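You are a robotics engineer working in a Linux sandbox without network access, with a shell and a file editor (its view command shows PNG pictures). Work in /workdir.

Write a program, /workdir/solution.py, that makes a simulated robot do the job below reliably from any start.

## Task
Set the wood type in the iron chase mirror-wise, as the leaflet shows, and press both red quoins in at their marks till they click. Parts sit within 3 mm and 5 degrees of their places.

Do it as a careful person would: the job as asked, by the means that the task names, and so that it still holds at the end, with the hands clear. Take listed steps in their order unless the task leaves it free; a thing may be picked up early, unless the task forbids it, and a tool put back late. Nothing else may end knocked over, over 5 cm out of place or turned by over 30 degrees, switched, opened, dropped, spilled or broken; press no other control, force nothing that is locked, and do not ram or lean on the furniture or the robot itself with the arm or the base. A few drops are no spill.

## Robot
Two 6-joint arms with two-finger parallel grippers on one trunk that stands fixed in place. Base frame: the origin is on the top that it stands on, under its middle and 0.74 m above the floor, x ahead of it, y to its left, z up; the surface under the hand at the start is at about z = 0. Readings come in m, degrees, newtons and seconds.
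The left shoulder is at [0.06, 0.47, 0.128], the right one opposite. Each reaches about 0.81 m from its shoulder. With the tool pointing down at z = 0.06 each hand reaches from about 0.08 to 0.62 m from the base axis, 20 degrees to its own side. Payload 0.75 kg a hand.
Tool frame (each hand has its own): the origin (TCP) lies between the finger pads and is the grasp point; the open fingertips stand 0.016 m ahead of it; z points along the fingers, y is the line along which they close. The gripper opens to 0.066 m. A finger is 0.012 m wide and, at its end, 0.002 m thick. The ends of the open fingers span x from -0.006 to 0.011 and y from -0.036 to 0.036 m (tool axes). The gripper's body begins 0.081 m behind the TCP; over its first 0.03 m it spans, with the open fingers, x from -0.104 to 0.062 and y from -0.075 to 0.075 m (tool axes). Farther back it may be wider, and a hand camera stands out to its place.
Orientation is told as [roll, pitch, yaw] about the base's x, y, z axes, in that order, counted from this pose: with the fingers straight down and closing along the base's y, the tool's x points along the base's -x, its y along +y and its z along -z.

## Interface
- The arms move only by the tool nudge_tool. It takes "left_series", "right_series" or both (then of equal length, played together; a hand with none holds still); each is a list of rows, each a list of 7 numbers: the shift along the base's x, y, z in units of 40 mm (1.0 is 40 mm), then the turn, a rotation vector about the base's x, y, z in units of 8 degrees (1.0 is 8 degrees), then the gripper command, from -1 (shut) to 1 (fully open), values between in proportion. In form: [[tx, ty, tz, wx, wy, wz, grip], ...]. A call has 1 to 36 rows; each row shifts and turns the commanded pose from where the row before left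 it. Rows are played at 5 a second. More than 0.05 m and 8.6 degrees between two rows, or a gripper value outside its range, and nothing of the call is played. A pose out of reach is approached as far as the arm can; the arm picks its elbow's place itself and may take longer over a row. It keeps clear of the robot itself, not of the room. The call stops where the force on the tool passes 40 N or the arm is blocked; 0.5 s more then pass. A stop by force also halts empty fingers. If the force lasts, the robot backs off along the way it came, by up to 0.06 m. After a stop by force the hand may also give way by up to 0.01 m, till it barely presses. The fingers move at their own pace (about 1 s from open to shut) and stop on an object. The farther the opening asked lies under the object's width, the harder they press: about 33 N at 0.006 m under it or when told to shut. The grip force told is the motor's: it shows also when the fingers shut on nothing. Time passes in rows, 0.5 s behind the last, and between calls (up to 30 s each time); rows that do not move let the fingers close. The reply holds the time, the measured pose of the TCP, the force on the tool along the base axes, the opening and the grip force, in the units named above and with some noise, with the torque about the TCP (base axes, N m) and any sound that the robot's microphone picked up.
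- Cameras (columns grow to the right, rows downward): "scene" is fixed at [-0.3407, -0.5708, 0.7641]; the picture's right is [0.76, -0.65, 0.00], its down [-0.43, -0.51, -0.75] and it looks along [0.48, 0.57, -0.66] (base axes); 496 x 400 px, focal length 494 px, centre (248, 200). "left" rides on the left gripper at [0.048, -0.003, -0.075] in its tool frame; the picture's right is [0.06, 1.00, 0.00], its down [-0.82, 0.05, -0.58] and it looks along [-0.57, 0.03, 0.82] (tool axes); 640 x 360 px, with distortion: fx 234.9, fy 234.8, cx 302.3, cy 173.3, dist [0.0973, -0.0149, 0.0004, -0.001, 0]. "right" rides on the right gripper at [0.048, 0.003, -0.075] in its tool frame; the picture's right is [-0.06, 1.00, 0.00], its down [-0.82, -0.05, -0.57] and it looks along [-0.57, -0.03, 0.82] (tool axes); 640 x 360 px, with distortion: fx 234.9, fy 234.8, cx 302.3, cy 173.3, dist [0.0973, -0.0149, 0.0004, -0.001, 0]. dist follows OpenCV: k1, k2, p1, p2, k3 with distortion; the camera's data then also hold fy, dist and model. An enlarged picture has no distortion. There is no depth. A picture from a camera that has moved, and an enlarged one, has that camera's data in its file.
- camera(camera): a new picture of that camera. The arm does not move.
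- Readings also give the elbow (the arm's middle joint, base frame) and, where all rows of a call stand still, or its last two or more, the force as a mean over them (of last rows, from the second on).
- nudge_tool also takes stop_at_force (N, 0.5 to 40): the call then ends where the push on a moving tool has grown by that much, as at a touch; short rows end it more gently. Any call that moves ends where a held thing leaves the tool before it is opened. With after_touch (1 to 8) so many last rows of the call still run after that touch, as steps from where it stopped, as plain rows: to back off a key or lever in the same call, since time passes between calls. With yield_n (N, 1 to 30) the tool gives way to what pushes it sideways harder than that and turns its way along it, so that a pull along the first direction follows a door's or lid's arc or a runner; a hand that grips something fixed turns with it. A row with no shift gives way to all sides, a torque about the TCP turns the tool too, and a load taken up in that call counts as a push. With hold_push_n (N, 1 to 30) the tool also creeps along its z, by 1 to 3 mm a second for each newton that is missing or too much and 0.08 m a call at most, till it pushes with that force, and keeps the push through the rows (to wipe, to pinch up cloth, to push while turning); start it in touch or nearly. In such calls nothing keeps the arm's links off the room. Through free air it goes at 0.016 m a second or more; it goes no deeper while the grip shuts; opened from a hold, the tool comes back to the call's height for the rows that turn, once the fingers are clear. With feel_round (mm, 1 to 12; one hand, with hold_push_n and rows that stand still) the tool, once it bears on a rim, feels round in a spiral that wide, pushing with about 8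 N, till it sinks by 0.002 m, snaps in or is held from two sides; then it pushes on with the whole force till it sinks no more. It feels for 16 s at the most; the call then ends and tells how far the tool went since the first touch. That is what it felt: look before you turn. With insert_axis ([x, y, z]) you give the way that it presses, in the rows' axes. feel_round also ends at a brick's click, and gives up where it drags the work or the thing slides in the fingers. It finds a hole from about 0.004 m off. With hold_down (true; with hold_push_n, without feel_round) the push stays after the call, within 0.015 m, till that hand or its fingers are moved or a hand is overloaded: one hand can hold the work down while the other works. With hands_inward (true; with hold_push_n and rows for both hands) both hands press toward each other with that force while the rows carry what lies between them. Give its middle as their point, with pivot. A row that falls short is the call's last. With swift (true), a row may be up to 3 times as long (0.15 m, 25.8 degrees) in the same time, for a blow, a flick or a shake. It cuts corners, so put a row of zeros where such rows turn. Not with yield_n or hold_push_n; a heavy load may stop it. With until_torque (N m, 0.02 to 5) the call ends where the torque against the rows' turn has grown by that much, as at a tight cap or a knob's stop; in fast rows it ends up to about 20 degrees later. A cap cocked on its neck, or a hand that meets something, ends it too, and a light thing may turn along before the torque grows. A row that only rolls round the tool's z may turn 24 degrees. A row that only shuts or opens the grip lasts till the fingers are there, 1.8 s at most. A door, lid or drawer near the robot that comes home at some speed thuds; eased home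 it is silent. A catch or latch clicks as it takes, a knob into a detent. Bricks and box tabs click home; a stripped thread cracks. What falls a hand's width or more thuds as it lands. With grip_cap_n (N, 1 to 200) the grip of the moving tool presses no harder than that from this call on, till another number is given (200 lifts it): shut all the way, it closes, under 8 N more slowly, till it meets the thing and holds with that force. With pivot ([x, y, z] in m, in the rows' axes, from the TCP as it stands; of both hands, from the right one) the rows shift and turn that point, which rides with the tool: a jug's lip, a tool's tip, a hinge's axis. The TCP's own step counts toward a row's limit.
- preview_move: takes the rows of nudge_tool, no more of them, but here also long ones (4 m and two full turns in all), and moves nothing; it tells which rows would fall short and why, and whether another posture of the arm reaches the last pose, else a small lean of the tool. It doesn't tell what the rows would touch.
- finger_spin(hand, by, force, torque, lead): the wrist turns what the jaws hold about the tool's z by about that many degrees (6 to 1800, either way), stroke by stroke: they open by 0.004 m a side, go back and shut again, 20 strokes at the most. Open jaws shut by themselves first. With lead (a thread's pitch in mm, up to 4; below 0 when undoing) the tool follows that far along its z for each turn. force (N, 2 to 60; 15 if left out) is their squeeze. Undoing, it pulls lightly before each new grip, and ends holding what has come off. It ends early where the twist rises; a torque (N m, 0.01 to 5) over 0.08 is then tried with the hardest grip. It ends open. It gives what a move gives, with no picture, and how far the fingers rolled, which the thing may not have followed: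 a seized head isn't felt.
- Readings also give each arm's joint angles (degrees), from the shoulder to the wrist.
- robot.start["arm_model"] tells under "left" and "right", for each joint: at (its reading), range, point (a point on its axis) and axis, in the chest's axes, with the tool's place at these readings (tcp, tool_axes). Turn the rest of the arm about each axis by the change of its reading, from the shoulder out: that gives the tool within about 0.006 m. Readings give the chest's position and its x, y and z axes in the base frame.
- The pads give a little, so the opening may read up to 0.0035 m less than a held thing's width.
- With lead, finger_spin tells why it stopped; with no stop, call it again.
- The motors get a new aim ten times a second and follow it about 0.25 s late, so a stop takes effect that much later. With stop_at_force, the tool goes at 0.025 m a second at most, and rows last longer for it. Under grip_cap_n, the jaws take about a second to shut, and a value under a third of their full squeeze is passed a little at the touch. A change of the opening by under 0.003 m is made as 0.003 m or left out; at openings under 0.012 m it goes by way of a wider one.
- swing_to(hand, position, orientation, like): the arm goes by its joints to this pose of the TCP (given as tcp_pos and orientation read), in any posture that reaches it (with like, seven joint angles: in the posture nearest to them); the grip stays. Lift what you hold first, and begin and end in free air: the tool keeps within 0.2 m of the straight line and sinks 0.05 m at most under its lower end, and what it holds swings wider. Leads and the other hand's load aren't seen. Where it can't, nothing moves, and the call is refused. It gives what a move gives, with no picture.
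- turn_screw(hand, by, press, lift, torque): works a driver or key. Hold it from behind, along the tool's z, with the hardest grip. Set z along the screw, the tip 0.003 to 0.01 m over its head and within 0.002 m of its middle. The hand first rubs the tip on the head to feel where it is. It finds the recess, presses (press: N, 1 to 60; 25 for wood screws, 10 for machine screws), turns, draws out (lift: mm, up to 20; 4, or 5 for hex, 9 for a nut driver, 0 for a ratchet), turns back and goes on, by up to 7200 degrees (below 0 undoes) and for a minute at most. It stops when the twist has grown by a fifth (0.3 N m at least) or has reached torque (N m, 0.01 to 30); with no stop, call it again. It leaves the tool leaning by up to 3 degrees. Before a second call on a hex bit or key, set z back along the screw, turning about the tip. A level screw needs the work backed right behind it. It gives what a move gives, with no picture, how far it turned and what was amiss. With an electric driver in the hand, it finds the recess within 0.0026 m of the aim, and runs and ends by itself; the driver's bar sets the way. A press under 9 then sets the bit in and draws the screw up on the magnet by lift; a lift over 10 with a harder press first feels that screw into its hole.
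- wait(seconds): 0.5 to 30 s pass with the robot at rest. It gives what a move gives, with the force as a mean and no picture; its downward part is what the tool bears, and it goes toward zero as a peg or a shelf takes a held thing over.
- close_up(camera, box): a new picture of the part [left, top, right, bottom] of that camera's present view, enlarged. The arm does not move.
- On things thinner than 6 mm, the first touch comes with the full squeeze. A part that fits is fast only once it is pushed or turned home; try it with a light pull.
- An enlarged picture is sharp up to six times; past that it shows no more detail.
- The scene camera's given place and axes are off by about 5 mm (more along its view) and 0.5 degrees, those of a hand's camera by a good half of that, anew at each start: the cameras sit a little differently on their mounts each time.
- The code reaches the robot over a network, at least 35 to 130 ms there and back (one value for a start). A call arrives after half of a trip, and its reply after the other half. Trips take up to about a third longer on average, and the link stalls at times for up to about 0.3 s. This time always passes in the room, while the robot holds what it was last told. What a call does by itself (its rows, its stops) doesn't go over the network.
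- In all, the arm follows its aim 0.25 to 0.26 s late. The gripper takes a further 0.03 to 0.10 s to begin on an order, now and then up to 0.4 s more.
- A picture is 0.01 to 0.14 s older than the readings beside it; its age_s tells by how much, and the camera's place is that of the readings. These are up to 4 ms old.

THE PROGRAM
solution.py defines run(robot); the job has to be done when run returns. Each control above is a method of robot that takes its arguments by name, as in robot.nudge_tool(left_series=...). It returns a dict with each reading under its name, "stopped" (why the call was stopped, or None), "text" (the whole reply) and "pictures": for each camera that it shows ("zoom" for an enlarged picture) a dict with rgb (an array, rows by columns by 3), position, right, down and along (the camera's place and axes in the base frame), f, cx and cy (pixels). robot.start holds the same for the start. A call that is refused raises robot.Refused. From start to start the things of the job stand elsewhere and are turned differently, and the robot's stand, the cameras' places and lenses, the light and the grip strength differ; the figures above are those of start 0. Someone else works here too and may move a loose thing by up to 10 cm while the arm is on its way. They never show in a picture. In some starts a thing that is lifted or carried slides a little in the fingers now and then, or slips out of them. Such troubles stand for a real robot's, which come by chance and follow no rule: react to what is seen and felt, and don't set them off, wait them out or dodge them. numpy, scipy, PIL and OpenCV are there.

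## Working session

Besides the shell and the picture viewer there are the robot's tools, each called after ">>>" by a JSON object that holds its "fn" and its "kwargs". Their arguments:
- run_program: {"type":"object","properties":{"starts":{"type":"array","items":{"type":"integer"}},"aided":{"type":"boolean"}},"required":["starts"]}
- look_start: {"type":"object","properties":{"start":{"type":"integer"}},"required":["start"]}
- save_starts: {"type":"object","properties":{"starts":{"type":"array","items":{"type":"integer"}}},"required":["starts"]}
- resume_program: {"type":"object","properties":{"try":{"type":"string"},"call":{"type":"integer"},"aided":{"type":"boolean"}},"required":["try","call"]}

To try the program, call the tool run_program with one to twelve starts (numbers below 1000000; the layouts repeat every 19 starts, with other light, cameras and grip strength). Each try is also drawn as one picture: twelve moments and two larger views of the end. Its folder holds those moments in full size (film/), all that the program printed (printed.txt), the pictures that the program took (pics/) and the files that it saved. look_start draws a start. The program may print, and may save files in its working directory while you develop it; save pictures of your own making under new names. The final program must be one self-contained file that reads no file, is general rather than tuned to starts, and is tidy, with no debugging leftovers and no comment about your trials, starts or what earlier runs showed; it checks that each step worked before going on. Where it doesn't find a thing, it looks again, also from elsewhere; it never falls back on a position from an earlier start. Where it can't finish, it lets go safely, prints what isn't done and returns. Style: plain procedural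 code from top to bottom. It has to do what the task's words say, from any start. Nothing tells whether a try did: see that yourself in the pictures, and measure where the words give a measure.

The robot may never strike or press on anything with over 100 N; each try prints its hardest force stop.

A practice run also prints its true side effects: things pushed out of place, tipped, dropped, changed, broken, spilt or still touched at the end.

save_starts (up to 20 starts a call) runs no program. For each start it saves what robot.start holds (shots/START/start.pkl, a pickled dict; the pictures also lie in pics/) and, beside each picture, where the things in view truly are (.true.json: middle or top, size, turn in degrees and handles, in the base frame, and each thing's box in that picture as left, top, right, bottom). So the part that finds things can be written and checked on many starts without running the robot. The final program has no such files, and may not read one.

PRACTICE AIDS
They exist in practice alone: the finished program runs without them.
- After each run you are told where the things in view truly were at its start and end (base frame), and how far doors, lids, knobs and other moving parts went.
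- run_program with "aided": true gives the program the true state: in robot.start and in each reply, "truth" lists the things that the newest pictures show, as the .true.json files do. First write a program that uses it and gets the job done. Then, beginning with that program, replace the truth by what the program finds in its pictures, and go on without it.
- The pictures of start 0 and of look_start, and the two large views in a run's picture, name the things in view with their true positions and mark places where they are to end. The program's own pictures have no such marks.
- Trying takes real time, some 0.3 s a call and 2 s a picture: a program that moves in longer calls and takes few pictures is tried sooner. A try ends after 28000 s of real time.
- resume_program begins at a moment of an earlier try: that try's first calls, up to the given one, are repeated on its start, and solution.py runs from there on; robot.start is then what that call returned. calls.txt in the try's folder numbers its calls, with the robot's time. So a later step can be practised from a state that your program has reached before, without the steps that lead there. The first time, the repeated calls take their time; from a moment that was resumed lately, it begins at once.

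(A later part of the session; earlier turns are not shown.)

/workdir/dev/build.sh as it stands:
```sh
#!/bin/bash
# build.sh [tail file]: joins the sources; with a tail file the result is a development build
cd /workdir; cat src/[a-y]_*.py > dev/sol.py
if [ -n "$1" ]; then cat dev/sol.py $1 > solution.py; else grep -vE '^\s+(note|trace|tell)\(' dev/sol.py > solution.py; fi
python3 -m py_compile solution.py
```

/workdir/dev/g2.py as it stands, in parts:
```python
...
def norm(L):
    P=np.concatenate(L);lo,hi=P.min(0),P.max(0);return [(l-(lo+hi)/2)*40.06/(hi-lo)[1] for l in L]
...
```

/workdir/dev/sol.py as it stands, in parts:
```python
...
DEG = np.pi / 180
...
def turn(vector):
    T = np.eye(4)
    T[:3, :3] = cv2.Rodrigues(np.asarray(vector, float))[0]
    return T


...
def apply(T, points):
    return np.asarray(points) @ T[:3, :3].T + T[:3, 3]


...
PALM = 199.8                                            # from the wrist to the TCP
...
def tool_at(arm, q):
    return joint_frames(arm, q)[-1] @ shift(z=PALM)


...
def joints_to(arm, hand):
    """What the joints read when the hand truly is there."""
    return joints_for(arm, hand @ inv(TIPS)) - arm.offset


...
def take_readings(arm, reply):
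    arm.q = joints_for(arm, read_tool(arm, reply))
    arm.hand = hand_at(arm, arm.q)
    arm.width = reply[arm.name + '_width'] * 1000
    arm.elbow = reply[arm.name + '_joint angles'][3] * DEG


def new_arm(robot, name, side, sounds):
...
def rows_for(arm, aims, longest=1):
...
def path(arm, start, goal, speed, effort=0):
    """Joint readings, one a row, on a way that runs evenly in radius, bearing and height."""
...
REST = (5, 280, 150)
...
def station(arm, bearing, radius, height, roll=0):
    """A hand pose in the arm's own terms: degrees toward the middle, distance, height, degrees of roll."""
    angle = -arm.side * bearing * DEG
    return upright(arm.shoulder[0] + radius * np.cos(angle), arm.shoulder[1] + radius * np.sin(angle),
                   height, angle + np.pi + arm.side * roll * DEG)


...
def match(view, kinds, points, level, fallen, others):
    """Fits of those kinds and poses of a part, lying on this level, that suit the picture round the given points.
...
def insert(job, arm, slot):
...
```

>>> {"fn": "run_program", "kwargs": {"starts": [7052]}}

```text
start 7052: the program ran to its end; ended at 3 s after 2 calls; force stops 0; side effects: none; picture: runs/071_start7052/film.png
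truly, at the start (base frame, m): letter p block middle [0.402, 0.0, 0.012], turned -167.0 degrees; letter o block middle [0.256, -0.187, 0.012], turned 82.0 degrees; letter t block middle [0.029, -0.251, 0.012], turned 1.0 degrees; letter s block middle [0.258, 0.451, 0.012], turned -44.0 degrees; wide spacer middle [0.34, 0.256, 0.008], turned 25.0 degrees; ampersand block middle [0.467, -0.056, 0.012], turned 140.0 degrees; thin reglet middle [0.169, 0.196, 0.008], turned -144.0 degrees; letter p block middle [0.043, 0.31, 0.012], turned -30.0 degrees; letter r block middle [0.526, -0.254, 0.012], turned -118.0 degrees; letter i block middle [0.132, -0.018, 0.012], turned 99.0 degrees; letter n block middle [0.046, -0.161, 0.012], turned -178.0 degrees; letter t block middle [0.345, 0.19, 0.012], turned 0.0 degrees; letter s block middle [0.299, -0.292, 0.012], turned 43.0 degrees; narrow spacer middle [0.397, 0.294, 0.008], turned -141.0 degrees; thick reglet middle [0.383, -0.261, 0.008], turned 84.0 degrees; wedge quoin middle [0.438, 0.173, 0.008], turned 149.0 degrees
truly, at the end (base frame, m): letter p block middle [0.402, 0.0, 0.012], turned -167.0 degrees; letter o block middle [0.256, -0.187, 0.012], turned 82.0 degrees; letter t block middle [0.029, -0.251, 0.012], turned 1.0 degrees; letter s block middle [0.258, 0.451, 0.012], turned -44.0 degrees; wide spacer middle [0.34, 0.256, 0.008], turned 25.0 degrees; ampersand block middle [0.467, -0.056, 0.012], turned 140.0 degrees; thin reglet middle [0.169, 0.196, 0.008], turned -144.0 degrees; letter p block middle [0.043, 0.31, 0.012], turned -30.0 degrees; letter r block middle [0.526, -0.254, 0.012], turned -118.0 degrees; letter i block middle [0.132, -0.018, 0.012], turned 99.0 degrees; letter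 n block middle [0.046, -0.161, 0.012], turned -178.0 degrees; letter t block middle [0.345, 0.19, 0.012], turned 0.0 degrees; letter s block middle [0.299, -0.292, 0.012], turned 43.0 degrees; narrow spacer middle [0.397, 0.294, 0.008], turned -141.0 degrees; thick reglet middle [0.383, -0.261, 0.008], turned 84.0 degrees; wedge quoin middle [0.438, 0.173, 0.008], turned 149.0 degrees
{'at': [56.57, 50.98, 0.0, 10.66, 0.07, 119.12, 56.47], 'range': [[-175.0, 175.0], [-104.0, 70.0], [0.0, 0.0], [2.0, 178.0], [-175.0, 175.0], [-105.0, 126.0], [-175.0, 175.0]], 'point': [[0.06, -0.47, -0.048], [0.06, -0.47, 0.0], [0.06, -0.47, 0.0], [0.2091, -0.2442, 0.1426], [0.306, -0.0973, 0.2376], [0.3545, -0.0239, 0.2851], [0.3537, -0.025, 0.1804]], 'axis': [[0.0, 0.0, 1.0], [-0.8346, 0.5509, 0.0], [0.0, 0.0, 0.0], [-0.8346, 0.5509, 0.0], [0.4848, 0.7344, 0.475], [-0.8349, 0.5505, 0.001], [-0.0081, -0.0105, -0.9999]], 'slides': [False, False, False, False, False, False, False], 'tcp': [0.353, -0.026, 0.0854], 'tool_axes': [[-1.0, -0.0015, 0.0074], [-0.0015, 0.9999, -0.0105], [-0.0073, -
ask [56. 14. 75.  0. 92. 56.] [ 295. -115.  213.] [-0.6  0.4  0.1]
None | time_s: 2.0 [56.6, 53.6, 0.0, 1.8, 0.1, 126.6, 56.5] [0.3446, -0.0387, 0.2287]
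ask [56. -2. 95. -0. 88. 56.] [ 252. -181.  213.] [-0.6  0.4  0.1]
None | time_s: 3.2 [56.6, 53.6, 0.0, 1.8, 0.1, 126.7, 56.5] [0.3446, -0.0387, 0.2288]
```

```bash
cd /workdir; cat > dev/t20.py <<'E'


import sys; sys.path.insert(0,'/workdir/dev')
import hooks
def run(robot):
    arm=new_arm(robot,'right',-1,[])
    def show(w,r):
        print(w,r['stopped'],'|',[l[:200] for l in r['text'].split('\n') if not re.match('(left|right|chest|time)',l)],r['right_joint angles'],r['right_tcp_pos'])
        take_readings(arm,r);return r['right_joint angles'][3]>28
    def swing(q,like):
        tool = tool_at(arm, q)
        angles = Rotation.from_matrix((tool @ turn(np.pi * Y))[:3, :3]).as_euler('xyz', degrees=True)
        try: return show('swing',robot.swing_to(hand=arm.name, position=(tool[:3, 3] / 1000).tolist(), orientation=angles.tolist(),like=np.insert(like / DEG, 2, 0).tolist()))
        except robot.Refused as r: print('refused',r)
    def along(d,n):
        w=apply(tool_at(arm,arm.q),-PALM*Z)-arm.shoulder;w=w/np.linalg.norm(w)*d/40/n
        return show('along %d'%d,robot.nudge_tool(right_series=[[*map(float,w),0,0,0,1]]*n))
    along(4,2);along(6,2);along(20,2)
    if along(-60,6): return
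    q=joints_to(arm,station(arm,*REST))
    if swing(q,q): return
E
dev/build.sh dev/t20.py
```

```text
(no output)
```

>>> {"fn": "run_program", "kwargs": {"starts": [7052]}}

```text
start 7052: the program ran to its end; ended at 6 s after 5 calls; force stops 0; side effects: none; picture: runs/072_start7052/film.png
truly, at the start (base frame, m): letter p block middle [0.402, 0.0, 0.012], turned -167.0 degrees; letter o block middle [0.256, -0.187, 0.012], turned 82.0 degrees; letter t block middle [0.029, -0.251, 0.012], turned 1.0 degrees; letter s block middle [0.258, 0.451, 0.012], turned -44.0 degrees; wide spacer middle [0.34, 0.256, 0.008], turned 25.0 degrees; ampersand block middle [0.467, -0.056, 0.012], turned 140.0 degrees; thin reglet middle [0.169, 0.196, 0.008], turned -144.0 degrees; letter p block middle [0.043, 0.31, 0.012], turned -30.0 degrees; letter r block middle [0.526, -0.254, 0.012], turned -118.0 degrees; letter i block middle [0.132, -0.018, 0.012], turned 99.0 degrees; letter n block middle [0.046, -0.161, 0.012], turned -178.0 degrees; letter t block middle [0.345, 0.19, 0.012], turned 0.0 degrees; letter s block middle [0.299, -0.292, 0.012], turned 43.0 degrees; narrow spacer middle [0.397, 0.294, 0.008], turned -141.0 degrees; thick reglet middle [0.383, -0.261, 0.008], turned 84.0 degrees; wedge quoin middle [0.438, 0.173, 0.008], turned 149.0 degrees
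truly, at the end (base frame, m): letter p block middle [0.402, 0.0, 0.012], turned -167.0 degrees; letter o block middle [0.256, -0.187, 0.012], turned 82.0 degrees; letter t block middle [0.029, -0.251, 0.012], turned 1.0 degrees; letter s block middle [0.258, 0.451, 0.012], turned -44.0 degrees; wide spacer middle [0.34, 0.256, 0.008], turned 25.0 degrees; ampersand block middle [0.467, -0.056, 0.012], turned 140.0 degrees; thin reglet middle [0.169, 0.196, 0.008], turned -144.0 degrees; letter p block middle [0.043, 0.31, 0.012], turned -30.0 degrees; letter r block middle [0.526, -0.254, 0.012], turned -118.0 degrees; letter i block middle [0.132, -0.018, 0.012], turned 99.0 degrees; letter n block middle [0.046, -0.161, 0.012], turned -178.0 degrees; letter t block middle [0.345, 0.19, 0.012], turned 0.0 degrees; letter s block middle [0.299, -0.292, 0.012], turned 43.0 degrees; narrow spacer middle [0.397, 0.294, 0.008], turned -141.0 degrees; thick reglet middle [0.383, -0.261, 0.008], turned 84.0 degrees; wedge quoin middle [0.438, 0.173, 0.008], turned 149.0 degrees
along 4 None | [] [56.6, 51.0, 0.0, 10.7, 0.2, 119.1, 56.5] [0.3527, -0.026, 0.2133]
along 6 None | [] [56.6, 51.0, 0.0, 10.7, 0.2, 119.1, 56.5] [0.3527, -0.0259, 0.2133]
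along 20 None | [] [56.6, 51.0, 0.0, 10.7, 0.2, 119.1, 56.5] [0.3527, -0.0259, 0.2132]
along -60 None | [] [56.6, 55.0, 0.0, 1.9, 0.2, 124.7, 56.5] [0.349, -0.0311, 0.2158]
swing None | [] [30.1, 56.4, 0.0, 1.1, -0.4, 126.7, 27.1] [0.5114, -0.2095, 0.2065]
```

```bash
cd /workdir; cat > dev/t20.py <<'E'


import sys; sys.path.insert(0,'/workdir/dev')
import hooks
def run(robot):
    arm=new_arm(robot,'right',-1,[])
    def go(w,qs):
        aims=[tool_at(arm,q) for q in qs]
        r=robot.nudge_tool(right_series=rows_for(arm,aims));arm.aim=aims[-1];take_readings(arm,r)
        print(w,r['stopped'],'out of reach' in r['text'],r['right_joint angles'],r['right_tcp_pos'])
    q=arm.q.copy();q[1]+=(q[2]-11.2*DEG)/2;q[4]+=(q[2]-11.2*DEG)/2;q[2]=11.2*DEG
    tilt=np.array([0,0,0,0,1,0])*DEG;bend=np.array([0,-.5,1,0,-.5,0])*DEG
    for a in (6,10,14,20): go('tilt %d'%a,[q+a*tilt]*2)
    for b in (15,30,45): go('bend %d'%b,[q+20*tilt+b*bend]*2)
    go('back',[q+k*tilt+45*bend for k in (14,7,0,0)])
E
dev/build.sh dev/t20.py
```

```text
(no output)
```

>>> {"fn": "run_program", "kwargs": {"starts": [7052]}}

```text
start 7052: the program ran to its end; ended at 8 s after 8 calls; force stops 0; side effects: none; picture: runs/073_start7052/film.png
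truly, at the start (base frame, m): letter p block middle [0.402, 0.0, 0.012], turned -167.0 degrees; letter o block middle [0.256, -0.187, 0.012], turned 82.0 degrees; letter t block middle [0.029, -0.251, 0.012], turned 1.0 degrees; letter s block middle [0.258, 0.451, 0.012], turned -44.0 degrees; wide spacer middle [0.34, 0.256, 0.008], turned 25.0 degrees; ampersand block middle [0.467, -0.056, 0.012], turned 140.0 degrees; thin reglet middle [0.169, 0.196, 0.008], turned -144.0 degrees; letter p block middle [0.043, 0.31, 0.012], turned -30.0 degrees; letter r block middle [0.526, -0.254, 0.012], turned -118.0 degrees; letter i block middle [0.132, -0.018, 0.012], turned 99.0 degrees; letter n block middle [0.046, -0.161, 0.012], turned -178.0 degrees; letter t block middle [0.345, 0.19, 0.012], turned 0.0 degrees; letter s block middle [0.299, -0.292, 0.012], turned 43.0 degrees; narrow spacer middle [0.397, 0.294, 0.008], turned -141.0 degrees; thick reglet middle [0.383, -0.261, 0.008], turned 84.0 degrees; wedge quoin middle [0.438, 0.173, 0.008], turned 149.0 degrees
truly, at the end (base frame, m): letter p block middle [0.402, 0.0, 0.012], turned -167.0 degrees; letter o block middle [0.256, -0.187, 0.012], turned 82.0 degrees; letter t block middle [0.029, -0.251, 0.012], turned 1.0 degrees; letter s block middle [0.258, 0.451, 0.012], turned -44.0 degrees; wide spacer middle [0.34, 0.256, 0.008], turned 25.0 degrees; ampersand block middle [0.467, -0.056, 0.012], turned 140.0 degrees; thin reglet middle [0.169, 0.196, 0.008], turned -144.0 degrees; letter p block middle [0.043, 0.31, 0.012], turned -30.0 degrees; letter r block middle [0.526, -0.254, 0.012], turned -118.0 degrees; letter i block middle [0.132, -0.018, 0.012], turned 99.0 degrees; letter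 n block middle [0.046, -0.161, 0.012], turned -178.0 degrees; letter t block middle [0.345, 0.19, 0.012], turned 0.0 degrees; letter s block middle [0.299, -0.292, 0.012], turned 43.0 degrees; narrow spacer middle [0.397, 0.294, 0.008], turned -141.0 degrees; thick reglet middle [0.383, -0.261, 0.008], turned 84.0 degrees; wedge quoin middle [0.438, 0.173, 0.008], turned 149.0 degrees
tilt 6 None False [56.6, 50.8, 0.0, 12.9, 0.0, 123.6, 56.5] [0.343, -0.0414, 0.2068]
tilt 10 None False [56.6, 49.0, 0.0, 17.2, -0.1, 125.6, 56.5] [0.3351, -0.0537, 0.2056]
tilt 14 None True [56.6, 46.9, 0.0, 21.2, 0.2, 125.3, 56.5] [0.3308, -0.0593, 0.2071]
tilt 20 None True [56.6, 45.4, 0.0, 23.9, 0.0, 125.5, 56.5] [0.3273, -0.0651, 0.2091]
bend 15 None False [56.6, 41.9, 0.0, 30.9, 0.0, 122.2, 56.4] [0.324, -0.0696, 0.2072]
bend 30 None False [56.6, 35.5, 0.0, 43.4, 0.0, 115.9, 56.4] [0.3165, -0.0813, 0.202]
bend 45 None False [56.6, 28.1, 0.0, 57.9, 0.0, 108.8, 56.4] [0.3035, -0.1011, 0.1925]
back None False [56.6, 27.6, 0.0, 60.4, 0.0, 87.0, 56.3] [0.3407, -0.045, 0.178]
```

```bash
cd /workdir && ls && cat dev/build.sh && cat dev/t19.py && echo ------- && cat dev/t20.py && echo ------ && cat src/b_arm.py
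```

```text
__pycache__
dev
fallback_v1.py
final_v1.py
final_v2.py
final_v3.py
final_v4.py
final_v5.py
pics
runs
shots
solution.py
src
src_v1
src_v10
src_v11
src_v12
src_v13
src_v14
src_v15
src_v16
src_v2
src_v3
src_v4
src_v5
src_v6
src_v7
src_v8
src_v9
start0
view
#!/bin/bash
# build.sh [tail file]: joins the sources; with a tail file the result is a development build
cd /workdir; cat src/[a-y]_*.py > dev/sol.py
if [ -n "$1" ]; then cat dev/sol.py $1 > solution.py; else grep -vE '^\s+(note|trace|tell)\(' dev/sol.py > solution.py; fi
python3 -m py_compile solution.py


import sys; sys.path.insert(0,'/workdir/dev')
import hooks
def note(*a): pass
trace=tell=note
def run(robot):
    for name,side in (('left',1),('right',-1)):
        arm=new_arm(robot,name,side,[]);e0=arm.elbow/DEG
        if arm.elbow>LOWEST[2]:
            move(arm,station(arm,*REST));continue
        try:
            bend_elbow(arm);e1=arm.elbow/DEG;p=arm.hand[:3,3].round()
            calibrate_camera(arm)
            d1=apart(arm.hand,station(arm,*REST))[0]
            move(arm,station(arm,25,350,150))
            print(name,'elbow %.1f -> %.1f'%(e0,e1),p,'miss %.1f then %.1f'%(d1,apart(arm.hand,station(arm,25,350,150))[0]))
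        except Trouble as t: print(name,e0,'Trouble',t)
-------


import sys; sys.path.insert(0,'/workdir/dev')
import hooks
def run(robot):
    arm=new_arm(robot,'right',-1,[])
    def go(w,qs):
        aims=[tool_at(arm,q) for q in qs]
        r=robot.nudge_tool(right_series=rows_for(arm,aims));arm.aim=aims[-1];take_readings(arm,r)
        print(w,r['stopped'],'out of reach' in r['text'],r['right_joint angles'],r['right_tcp_pos'])
    q=arm.q.copy();q[1]+=(q[2]-11.2*DEG)/2;q[4]+=(q[2]-11.2*DEG)/2;q[2]=11.2*DEG
    tilt=np.array([0,0,0,0,1,0])*DEG;bend=np.array([0,-.5,1,0,-.5,0])*DEG
    for a in (6,10,14,20): go('tilt %d'%a,[q+a*tilt]*2)
    for b in (15,30,45): go('bend %d'%b,[q+20*tilt+b*bend]*2)
    go('back',[q+k*tilt+45*bend for k in (14,7,0,0)])
------
# ---------------------------------------------------------------- the arms

LINKS = ((0, 0, 0), (0, 0, 0), (59.55, 0, 300), (0, 0, 300), (0, 0, 0), (0, 0, 0))
AXES = (Z, Y, Y, Z, Y, Z)
PALM = 199.8                                            # from the wrist to the TCP
TIPS = shift(3.67, 0, 16.35) @ turn(np.pi * X)          # the hand's frame in the tool's
LOWEST = np.array([-172, -100, 28, -172, 8, -172]) * DEG
HIGHEST = np.array([172, 67, 174, 172, 123, 172]) * DEG
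STIFFNESS = np.array([150, 265, 227, 78, 140, 10.4]) * 1000       # N mm a radian
OPEN = 66.0

# What keeps a joint off its aim, as first guesses that every move improves: an error in the
# tracked aim (6), friction (6), sag of shoulder and elbow, shoulder friction that grows with load.
LAG = np.r_[np.zeros(6), 0.16, 0.5, 0.38, 0.12, 0.18, 0.17, 0.183, 0.115, 0.088]
LAG_DOUBT = np.r_[8, 8, 8, 1.5, 1.5, 1.5, 0.05, 0.2, 0.1, 0.04, 0.05, 0.05, 0.02, 0.03, 0.02] ** 2
AIM_LOST = np.r_[LAG_DOUBT[:6], np.zeros(9)]
LAG_DRIFT = np.r_[0.15, 0.15, 0.2, 0.02, 0.02, 0.02, np.zeros(9)] ** 2
AIM_NOISE = np.r_[0.55, 0.55, 0.55, 0.14, 0.14, 0.14] ** 2


def joint_frames(arm, q):
    frames = [shift(*arm.shoulder)]
    for link, axis, angle in zip(LINKS, AXES, q):
        frames.append(frames[-1] @ shift(*link) @ turn(axis * angle))
    return frames[1:]


def tool_at(arm, q):
    return joint_frames(arm, q)[-1] @ shift(z=PALM)


def jacobian(arm, q):
    frames = joint_frames(arm, q)
    axes = np.array([T[:3, :3] @ axis for T, axis in zip(frames, AXES)])
    levers = apply(frames[-1], PALM * Z) - np.array([T[:3, 3] for T in frames])
    return np.r_[np.cross(axes, levers).T, axes.T]


def joints_for(arm, tool):
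    """The joint angles that put the tool there, or as near as the arm reaches."""
    wrist = apply(tool, -PALM * Z) - arm.shoulder
    upper, fore = np.linalg.norm(LINKS[2]), np.linalg.norm(LINKS[3])
    kink = np.arctan2(LINKS[2][0], LINKS[2][2])
    bend = np.arccos(np.clip((wrist @ wrist - upper ** 2 - fore ** 2) / (2 * upper * fore), -1, 1))
    waist = np.arctan2(wrist[1], wrist[0])
    lean = (np.arctan2(np.hypot(*wrist[:2]), wrist[2]) - kink
            - np.arctan2(fore * np.sin(bend), upper + fore * np.cos(bend)))
    R = (turn(Z * waist) @ turn(Y * (lean + bend + kink))).T @ tool
    return np.array([waist, lean, bend + kink, np.arctan2(R[1, 2], R[0, 2]),
                     np.arccos(np.clip(R[2, 2], -1, 1)), np.arctan2(R[2, 1], -R[2, 0])])


def hand_at(arm, q):
    """Where the hand truly is when the joints read q."""
    return tool_at(arm, q + arm.offset) @ TIPS


def joints_to(arm, hand):
    """What the joints read when the hand truly is there."""
    return joints_for(arm, hand @ inv(TIPS)) - arm.offset


def in_range(arm, q, margin=0):
    """Whether the joints keep this far from their ends, and the elbow within the room that it has to its side."""
    waist, lean = (q + arm.offset)[:2]
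    elbow = arm.shoulder[1] + np.sin(waist) * (LINKS[2][0] * np.cos(lean) + LINKS[2][2] * np.sin(lean))
    return bool(np.all((q > LOWEST + margin) & (q < HIGHEST - margin)) and arm.side * elbow < arm.elbow_room)


def within_reach(arm, hand):
    return in_range(arm, joints_to(arm, hand))


def read_tool(arm, reply):
    T = shift(*np.array(reply[arm.name + '_tcp_pos']) * 1000)
    T[:3, :3] = Rotation.from_euler('xyz', reply[arm.name + '_orientation'], degrees=True).as_matrix()
    return T @ turn(np.pi * Y)


def take_readings(arm, reply):
    arm.q = joints_for(arm, read_tool(arm, reply))
    arm.hand = hand_at(arm, arm.q)
    arm.width = reply[arm.name + '_width'] * 1000
    arm.elbow = reply[arm.name + '_joint angles'][3] * DEG


def new_arm(robot, name, side, sounds):
    arm = Record(robot=robot, name=name, side=side, shoulder=np.array([60, 470 * side, 128.0]),
                 offset=np.zeros(6), lag=LAG.copy(), doubt=np.diag(LAG_DOUBT),
                 elbow_room=550, opening=OPEN, force=np.zeros(3), sounds=sounds, load=None, setbacks=0)
    take_readings(arm, robot.start)
    arm.aim = read_tool(arm, robot.start)
    arm.told_mount = inv(arm.aim @ TIPS) @ told_camera(robot.start['pictures'][name])
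    arm.mount = arm.told_mount
    return arm


def lag_terms(arm, q, way):
    """Degrees by which each joint rests off its aim, for each unit of the entries of LAG."""
    frames = joint_frames(arm, q)
    outward = frames[0][:3, 0]
    elbow, wrist = ((frames[k][:3, 3] - arm.shoulder) @ outward / 1000 for k in (2, 3))
    tilt = 0.67 * frames[5][:3, 2] @ outward
    load = 7.36 * elbow + 11.8 * wrist + tilt
    terms = np.zeros((6, len(LAG)))
    terms[:, :6] = np.linalg.inv(jacobian(arm, q)) @ sigmas(1, 1, 1, 1, 1, 1) / DEG
    terms[:, 6:12] = -np.diag(way)
    terms[1, 12], terms[2, 13], terms[1, 14] = load, 11.8 * (wrist - elbow) + tilt, -way[1] * abs(load)
    return terms


def learn_lag(arm, way):
    """After a move through free air: a Kalman step on the joints that were sliding."""
    sliding = np.abs(way) > 0.9
    terms = lag_terms(arm, arm.q, way)[sliding]
    miss = (arm.q - joints_for(arm, arm.aim))[sliding] / DEG - terms @ arm.lag
    arm.doubt += np.diag(LAG_DRIFT)
    scatter = (terms @ arm.doubt @ terms.T + terms[:, :6] * AIM_NOISE @ terms[:, :6].T
               + 0.05 ** 2 * np.eye(len(miss)))
    if miss @ np.linalg.solve(scatter, miss) > 45:
        arm.doubt += np.diag(AIM_LOST) / 4
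        return
    gain = arm.doubt @ terms.T @ np.linalg.inv(scatter)
    arm.lag += gain @ miss
    arm.doubt -= gain @ terms @ arm.doubt


def rows_for(arm, aims, longest=1):
    rows = []
    for before, aim in zip([arm.aim] + aims, aims):
        step = np.r_[(aim[:3, 3] - before[:3, 3]) / 40, untwist(aim @ inv(before))[3:] / (8 * DEG)]
        count = max(1, int(np.ceil(max(np.linalg.norm(step[:3]), np.linalg.norm(step[3:])) / longest)))
        rows += [[float(v) for v in (*step / count, 2 * arm.opening / OPEN - 1)]] * count
    return rows


def play(arm, aims, retreat=True):
    """Sends the tool's aim through these poses; where the robot can't get on, it goes back the way it came."""
    rows, origin = rows_for(arm, aims), arm.aim
    for first in range(0, len(rows), 36):
        try:
            reply = arm.robot.nudge_tool(**{arm.name + '_series': rows[first:first + 36]})
        except arm.robot.Refused as refusal:
            raise Trouble('a move of the %s arm was refused: %s' % (arm.name, refusal))
        arm.aim = aims[-1]
        take_readings(arm, reply)
        arm.sounds += re.findall('snap|pop', str(reply.get('heard')))
        if reply['stopped'] or 'out of reach' in reply['text']:
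            arm.aim, arm.force = read_tool(arm, reply), np.zeros(3)
            arm.doubt += np.diag(AIM_LOST)
            if retreat and not reply['stopped']:
                reached = np.argmin([apart(aim, arm.aim)[0] for aim in aims])
                play(arm, aims[:max(reached - 1, 0)][::-1] + [origin], False)
            raise Trouble('the %s arm was stopped: %s' % (arm.name, reply['stopped'] or 'out of reach'))


def path(arm, start, goal, speed, effort=0):
    """Joint readings, one a row, on a way that runs evenly in radius, bearing and height."""
    first, last = joints_to(arm, start), joints_to(arm, goal)
    ends = np.array([T[:3, 3] - arm.shoulder for T in (start, goal)])
    polar = np.c_[np.hypot(ends[:, 0], ends[:, 1]), np.arctan2(ends[:, 1], ends[:, 0]), ends[:, 2]]
    length = max(np.linalg.norm(ends[1] - ends[0]), 220 * apart(start, goal)[1], 220 * abs(last[5] - first[5]))
    steps = []
    for t in np.linspace(0, 1, int(max(length / (0.2 * speed), min(effort, 5))) + 2)[1:]:
        radius, bearing, height = polar[0] + t * (polar[1] - polar[0])
        hand = hand_at(arm, first + t * (last - first))
        hand[:3, 3] = arm.shoulder + (radius * np.cos(bearing), radius * np.sin(bearing), height)
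        steps.append(joints_to(arm, hand))
    return steps


def give(arm, q, force):
    """How far the joints' aims must lie beyond q for the fingertips to press with this force."""
    lever = (tool_at(arm, q) @ TIPS - tool_at(arm, q))[:3, 3]
    return jacobian(arm, q).T @ np.r_[force, np.cross(lever, force)] / STIFFNESS


def move(arm, goal, speed=150, force=None):
    """Moves the hand there, leading each joint by its friction and sag.

    With a force (N, base axes), the hand is expected to touch something and presses on it so hard.
    """
    if not within_reach(arm, goal):
        raise Trouble('a place is out of the reach of the %s arm' % arm.name)
    touching = force is not None
    force = np.array(force if touching else (0, 0, 0), float)
    steps = [arm.q] + path(arm, arm.hand, goal, speed, np.linalg.norm(force - arm.force))
    steps = np.array([q + give(arm, q, f) for q, f in zip(steps, np.linspace(arm.force, force, len(steps)))])
    ways = np.tanh(np.diff(steps, axis=0) * min(len(steps) - 1, 4) / (0.08 * DEG))
    way = ways[-1]
    rows = [(steps[0], ways[0])] + list(zip(steps[1:], ways)) + [(steps[-1], way)] * 2
    aims = [tool_at(arm, q - lag_terms(arm, q, w) @ arm.lag * DEG) for q, w in rows]
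    eased = tool_at(arm, steps[-1] - lag_terms(arm, steps[-1], way * (1, 0, 0, 1, 1, 1)) @ arm.lag * DEG)
    arm.force = force
    play(arm, aims + [aims[-1] if touching else eased])
    if not touching:
        arm.aim = aims[-1]
        learn_lag(arm, way)
        arm.aim = shift(*eased[:3, 3] + arm.lag[:3]) @ turn(arm.lag[3:6] * DEG) @ shift(*-eased[:3, 3]) @ eased
        arm.lag[:6] = 0


def settle(arm, goal, within=1.2, speed=60):
    """Moves there through free air, and again while the readings lie too far off."""
    for leeway in within * np.array([1, 1.1, 1.4, 1.7, 2]):
        move(arm, goal, speed)
        distance, angle = apart(arm.hand, goal)
        if distance < leeway and angle < 0.45 * leeway * DEG:
            return
    if distance > 4:
        raise Trouble('something is in the way of the %s hand' % arm.name)


def rise(arm, height, speed, outward=0):
    """Lifts the hand, and draws it in or out as far as it must to stay within the arm's reach."""
    line = (arm.hand[:3, 3] - arm.shoulder) * (1, 1, 0)
    for inward in (0, 5, 10, 15, 25, 40, -15, -40):
        q = joints_to(arm, shift(*line / np.linalg.norm(line) * (outward - inward) + Z * height) @ arm.hand)
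        q[3:] = q[3:].clip(LOWEST[3:] + DEG, HIGHEST[3:] - DEG)
        if in_range(arm, q, DEG / 2):
            break
    move(arm, hand_at(arm, q), speed)


def bend_elbow(arm):
    """Draws a stretched arm in by its joints: led by its tool alone, a straight elbow may not bend."""
    if arm.elbow > LOWEST[2]:
        return
    q = joints_to(arm, shift(*(arm.shoulder - arm.hand[:3, 3]) * (0.2, 0.2, 0)) @ arm.hand)
    tool = tool_at(arm, q)
    angles = Rotation.from_matrix((tool @ turn(np.pi * Y))[:3, :3]).as_euler('xyz', degrees=True)
    try:
        reply = arm.robot.swing_to(hand=arm.name, position=(tool[:3, 3] / 1000).tolist(), orientation=angles.tolist(),
                                   like=np.insert(q / DEG, 2, 0).tolist())
    except arm.robot.Refused as refusal:
        raise Trouble('a swing of the %s arm was refused: %s' % (arm.name, refusal))
    take_readings(arm, reply)
    arm.aim = read_tool(arm, reply)
    if arm.elbow < LOWEST[2]:
        raise Trouble('the %s elbow does not bend' % arm.name)


def ease_off(arm, weight):
    """Takes the aim back to the hand, which friction holds where it is, and leaves it this weight (N)."""
    arm.force = -weight * Z
    q = arm.q + give(arm, arm.q, arm.force)
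    play(arm, [tool_at(arm, q - lag_terms(arm, q, np.zeros(6)) @ arm.lag * DEG)] * 3)


def set_jaws(arm, opening):
    arm.opening = min(opening, OPEN)
    play(arm, [arm.aim])
```

```bash
cd /workdir && grep -n "bend_elbow" -B25 -A25 src/i_run.py src/d_chase.py | head -150; diff <(cat src_v16/[a-y]_*.py) <(cat src/[a-y]_*.py)
```

```text
src/i_run.py-158-        if not stage.measured:
src/i_run.py-159-            inspect(job, stage.slots)
src/i_run.py-160-            stage.measured = True
src/i_run.py-161-            return True
src/i_run.py-162-        last = stage.slots[-1]
src/i_run.py-163-        on_rim = last.kind.long and abs(place_of(job, last.part)[1, 3]) > 3
src/i_run.py-164-        short = [slot for slot in stage.slots if slot.kind is not QUOIN and shortfall(job, slot) > 2]
src/i_run.py-165-        if stage.pushes and (on_rim or short):
src/i_run.py-166-            stage.measured, stage.pushes = False, stage.pushes - 1
src/i_run.py-167-            if on_rim:
src/i_run.py-168-                push_in(job, last.part)
src/i_run.py-169-            else:
src/i_run.py-170-                push_home(job, [last] if last.kind is THIN else short)
src/i_run.py-171-                for slot in short:
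src/i_run.py-172-                    slot.part.pose = shift(*job.chase[:3, 0] * shortfall(job, slot)) @ slot.part.pose
src/i_run.py-173-            return True
src/i_run.py-174-    return False
src/i_run.py-175-
src/i_run.py-176-
src/i_run.py-177-def get_bearings(job, aside):
src/i_run.py-178-    """Finds the chase, the leaflet and the parts, and how the cameras and the joints err.
src/i_run.py-179-
src/i_run.py-180-    The views are taken this many degrees aside of their usual places.
src/i_run.py-181-    """
src/i_run.py-182-    for arm in job.arms:
src/i_run.py:183:        bend_elbow(arm)
src/i_run.py-184-        calibrate_camera(arm)
src/i_run.py-185-    job.views, job.sightings = [view for arm in job.arms for view in survey(arm, aside)], []
src/i_run.py-186-    find_chase(job)
src/i_run.py-187-    for arm in job.arms:
src/i_run.py-188-        arm.elbow_room = SIDE - 30 + arm.side * job.chase[1, 3]
src/i_run.py-189-        calibrate_arm(job, arm, aside / 2)
src/i_run.py-190-    find_leaflet(job)
src/i_run.py-191-    find_parts(job, job.views)
src/i_run.py-192-
src/i_run.py-193-
src/i_run.py-194-def set_forme(job):
src/i_run.py-195-    """Works on while there is something to do; after any trouble it empties its hands and takes stock anew."""
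src/i_run.py-196-    attempts = 0
src/i_run.py-197-    for _ in range(120):
src/i_run.py-198-        try:
src/i_run.py-199-            attempts += 1
src/i_run.py-200-            recover(job, on_the_spot=attempts > 5)
src/i_run.py-201-            attempts = 0
src/i_run.py-202-            if not next_step(job):
src/i_run.py-203-                return
src/i_run.py-204-        except Trouble as trouble:
src/i_run.py-205-            job.trouble = trouble
src/i_run.py-206-
src/i_run.py-207-
src/i_run.py-208-def wind_up(job):
166a167
>     arm.elbow = reply[arm.name + '_joint angles'][3] * DEG
306a308,325
> def bend_elbow(arm):
>     """Draws a stretched arm in by its joints: led by its tool alone, a straight elbow may not bend."""
>     if arm.elbow > LOWEST[2]:
>         return
>     q = joints_to(arm, shift(*(arm.shoulder - arm.hand[:3, 3]) * (0.2, 0.2, 0)) @ arm.hand)
>     tool = tool_at(arm, q)
>     angles = Rotation.from_matrix((tool @ turn(np.pi * Y))[:3, :3]).as_euler('xyz', degrees=True)
>     try:
>         reply = arm.robot.swing_to(hand=arm.name, position=(tool[:3, 3] / 1000).tolist(), orientation=angles.tolist(),
>                                    like=np.insert(q / DEG, 2, 0).tolist())
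>     except arm.robot.Refused as refusal:
>         raise Trouble('a swing of the %s arm was refused: %s' % (arm.name, refusal))
>     take_readings(arm, reply)
>     arm.aim = read_tool(arm, reply)
>     if arm.elbow < LOWEST[2]:
>         raise Trouble('the %s elbow does not bend' % arm.name)
> 
> 
2053a2073
>         bend_elbow(arm)
```

```bash
cd /workdir && ls runs | tail -8; ls runs/073* ; cat runs/073*/*/printed.txt 2>/dev/null || cat runs/073*/printed.txt; sed -n 208,260p src/i_run.py; grep -n "def calibrate_camera" -A40 src/d_chase.py; grep -n "REST\b" src/*.py; grep -n "def station" -A12 src/d_chase.py
```

```text
068_start7052
068_start7053
068_start7054
068_start7060
070_start7052
071_start7052
072_start7052
073_start7052
calls.txt
film
film.png
pics
printed.txt
solution.py
tilt 6 None False [56.6, 50.8, 0.0, 12.9, 0.0, 123.6, 56.5] [0.343, -0.0414, 0.2068]
tilt 10 None False [56.6, 49.0, 0.0, 17.2, -0.1, 125.6, 56.5] [0.3351, -0.0537, 0.2056]
tilt 14 None True [56.6, 46.9, 0.0, 21.2, 0.2, 125.3, 56.5] [0.3308, -0.0593, 0.2071]
tilt 20 None True [56.6, 45.4, 0.0, 23.9, 0.0, 125.5, 56.5] [0.3273, -0.0651, 0.2091]
bend 15 None False [56.6, 41.9, 0.0, 30.9, 0.0, 122.2, 56.4] [0.324, -0.0696, 0.2072]
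bend 30 None False [56.6, 35.5, 0.0, 43.4, 0.0, 115.9, 56.4] [0.3165, -0.0813, 0.202]
bend 45 None False [56.6, 28.1, 0.0, 57.9, 0.0, 108.8, 56.4] [0.3035, -0.1011, 0.1925]
back None False [56.6, 27.6, 0.0, 60.4, 0.0, 87.0, 56.3] [0.3407, -0.045, 0.178]
def wind_up(job):
    """Empties the hands, takes a last look at the forme and draws the arms back."""
    for on_the_spot in (False, False, True, True):
        try:
            recover(job, on_the_spot)
            for stage in job.stages:
                inspect(job, [slot for slot in stage.slots if slot.part and slot.kind.size[1] == TYPE_LENGTH])
            for arm in job.arms:
                travel(job, arm, station(arm, *REST))
            return
        except Trouble as trouble:
            job.trouble = trouble


def faults(job):
    """What the forme still lacks."""
    result = []
    for slot in (slot for stage in job.stages for slot in stage.slots):
        distance, angle = apart(place_of(job, slot.part), slot.home) if slot.part else (np.inf, 0)
        if distance > 3 or angle > 5 * DEG:
            result.append('the %s is not in its place' % slot.kind.name)
    locked = job.sounds.count('snap') - job.sounds.count('pop')
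    return result + ['%d of the 2 quoins clicked home' % locked] * (locked < 2)


def run(robot):
    sounds = []
    job = Record(arms=[new_arm(robot, 'left', 1, sounds), new_arm(robot, 'right', -1, sounds)], sounds=sounds,
                 parts=[], lost=[], stages=new_stages(), dice=np.random.default_rng(0), trouble=None)
    for aside in (0, 4, 8):
        try:
            get_bearings(job, aside)
            break
        except Trouble as trouble:
            job.trouble = trouble
    else:
        print('Not done, no part is set: %s.' % job.trouble)
        return
    set_forme(job)
    wind_up(job)
    if faults(job):
        print('Not done: %s. The last trouble: %s.' % ('; '.join(faults(job)), job.trouble))
    else:
        print('The forme is set, and both quoins have clicked home.')
53:def calibrate_camera(arm):
54-    """Finds how the camera sits on the hand, from the outline of the fingers."""
55-    for bearing in (5, 25, 45):
56-        move(arm, station(arm, bearing, 280, 150))
57-        view = look(arm)
58-        view.covered[:] = False
59-        edges = [((start + Y * arm.width / 2) * (1, side, 1), (end + Y * arm.width / 2) * (1, side, 1), Z, X)
60-                 for side in (1, -1) for start, end in FINGER_EDGES]
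61-        fingers = new_model([], marks_on(edges, 0.7))
62-        found = search(view, fingers, view.hand, carried(arm.mount, sigmas(2.5, 2.5, 3, 0.6, 0.6, 0.6)))
63-        if found.share > 0.8:
64-            arm.mount = inv(found.pose) @ view.camera
65-            return
66-    raise Trouble('the %s camera does not show its fingers' % arm.name)
67-
68-
69-def spot_chase(view):
70-    """The likeliest pose of the chase in a wide view: a dark frame on a lighter table."""
71-    box, step = (120, 480, -330, 330), 4
72-    image, seen = from_above(view, box, FLOOR + WALL, step)
73-    if seen.sum() < 2000:
74-        return 0, None
75-    dark = np.clip(1.4 - 2 * image.mean(2) / np.percentile(image[seen], 65), -0.5, 0.7) * seen
76-    x, y = np.meshgrid(*[np.arange(-42, 43) * step] * 2)
77-    best = (0, None)
78-    for yaw in np.arange(-28, 29, 4) * DEG:
79-        along, aside = x * np.cos(yaw) + y * np.sin(yaw), y * np.cos(yaw) - x * np.sin(yaw)
80-        outside = np.maximum(abs(along) - DEPTH, abs(aside) - BREADTH)
81-        frame = (abs(outside - 8) < 8) * 1.0 - (abs(outside - 44) < 8) * 0.7
82-        scores = cv2.filter2D(dark, -1, frame, borderType=cv2.BORDER_CONSTANT)
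83-        row, column = np.unravel_index(scores.argmax(), scores.shape)
84-        if scores.max() > best[0]:
85-            best = scores.max(), upright(box[0] + column * step, box[2] + row * step, FLOOR, yaw)
86-    return best
87-
88-
89-def seek_chase(view, guess, doubt):
90-    """Fits the chase in a view whose own pose may be off by doubt (mm)."""
91-    return search(view, CHASE, guess, carried(inv(guess) @ view.hand, sigmas(1, 1, 1, 0.25, 0.25, 0.25) * doubt))
92-
93-
src/d_chase.py:34:REST = (5, 280, 150)
src/d_chase.py:154:    move(arm, station(arm, *REST))
src/d_chase.py:167:    move(arm, station(arm, *REST))
src/f_plan.py:114:        if other is not arm and apart(other.hand, station(other, *REST))[0] > 30:
src/f_plan.py:115:            go_round(job, other, station(other, *REST))
src/i_run.py:90:            travel(job, arm, station(arm, *REST))
src/i_run.py:216:                travel(job, arm, station(arm, *REST))
46:def station(arm, bearing, radius, height, roll=0):
47-    """A hand pose in the arm's own terms: degrees toward the middle, distance, height, degrees of roll."""
48-    angle = -arm.side * bearing * DEG
49-    return upright(arm.shoulder[0] + radius * np.cos(angle), arm.shoulder[1] + radius * np.sin(angle),
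50-                   height, angle + np.pi + arm.side * roll * DEG)
51-
52-
53-def calibrate_camera(arm):
54-    """Finds how the camera sits on the hand, from the outline of the fingers."""
55-    for bearing in (5, 25, 45):
56-        move(arm, station(arm, bearing, 280, 150))
57-        view = look(arm)
58-        view.covered[:] = False
```

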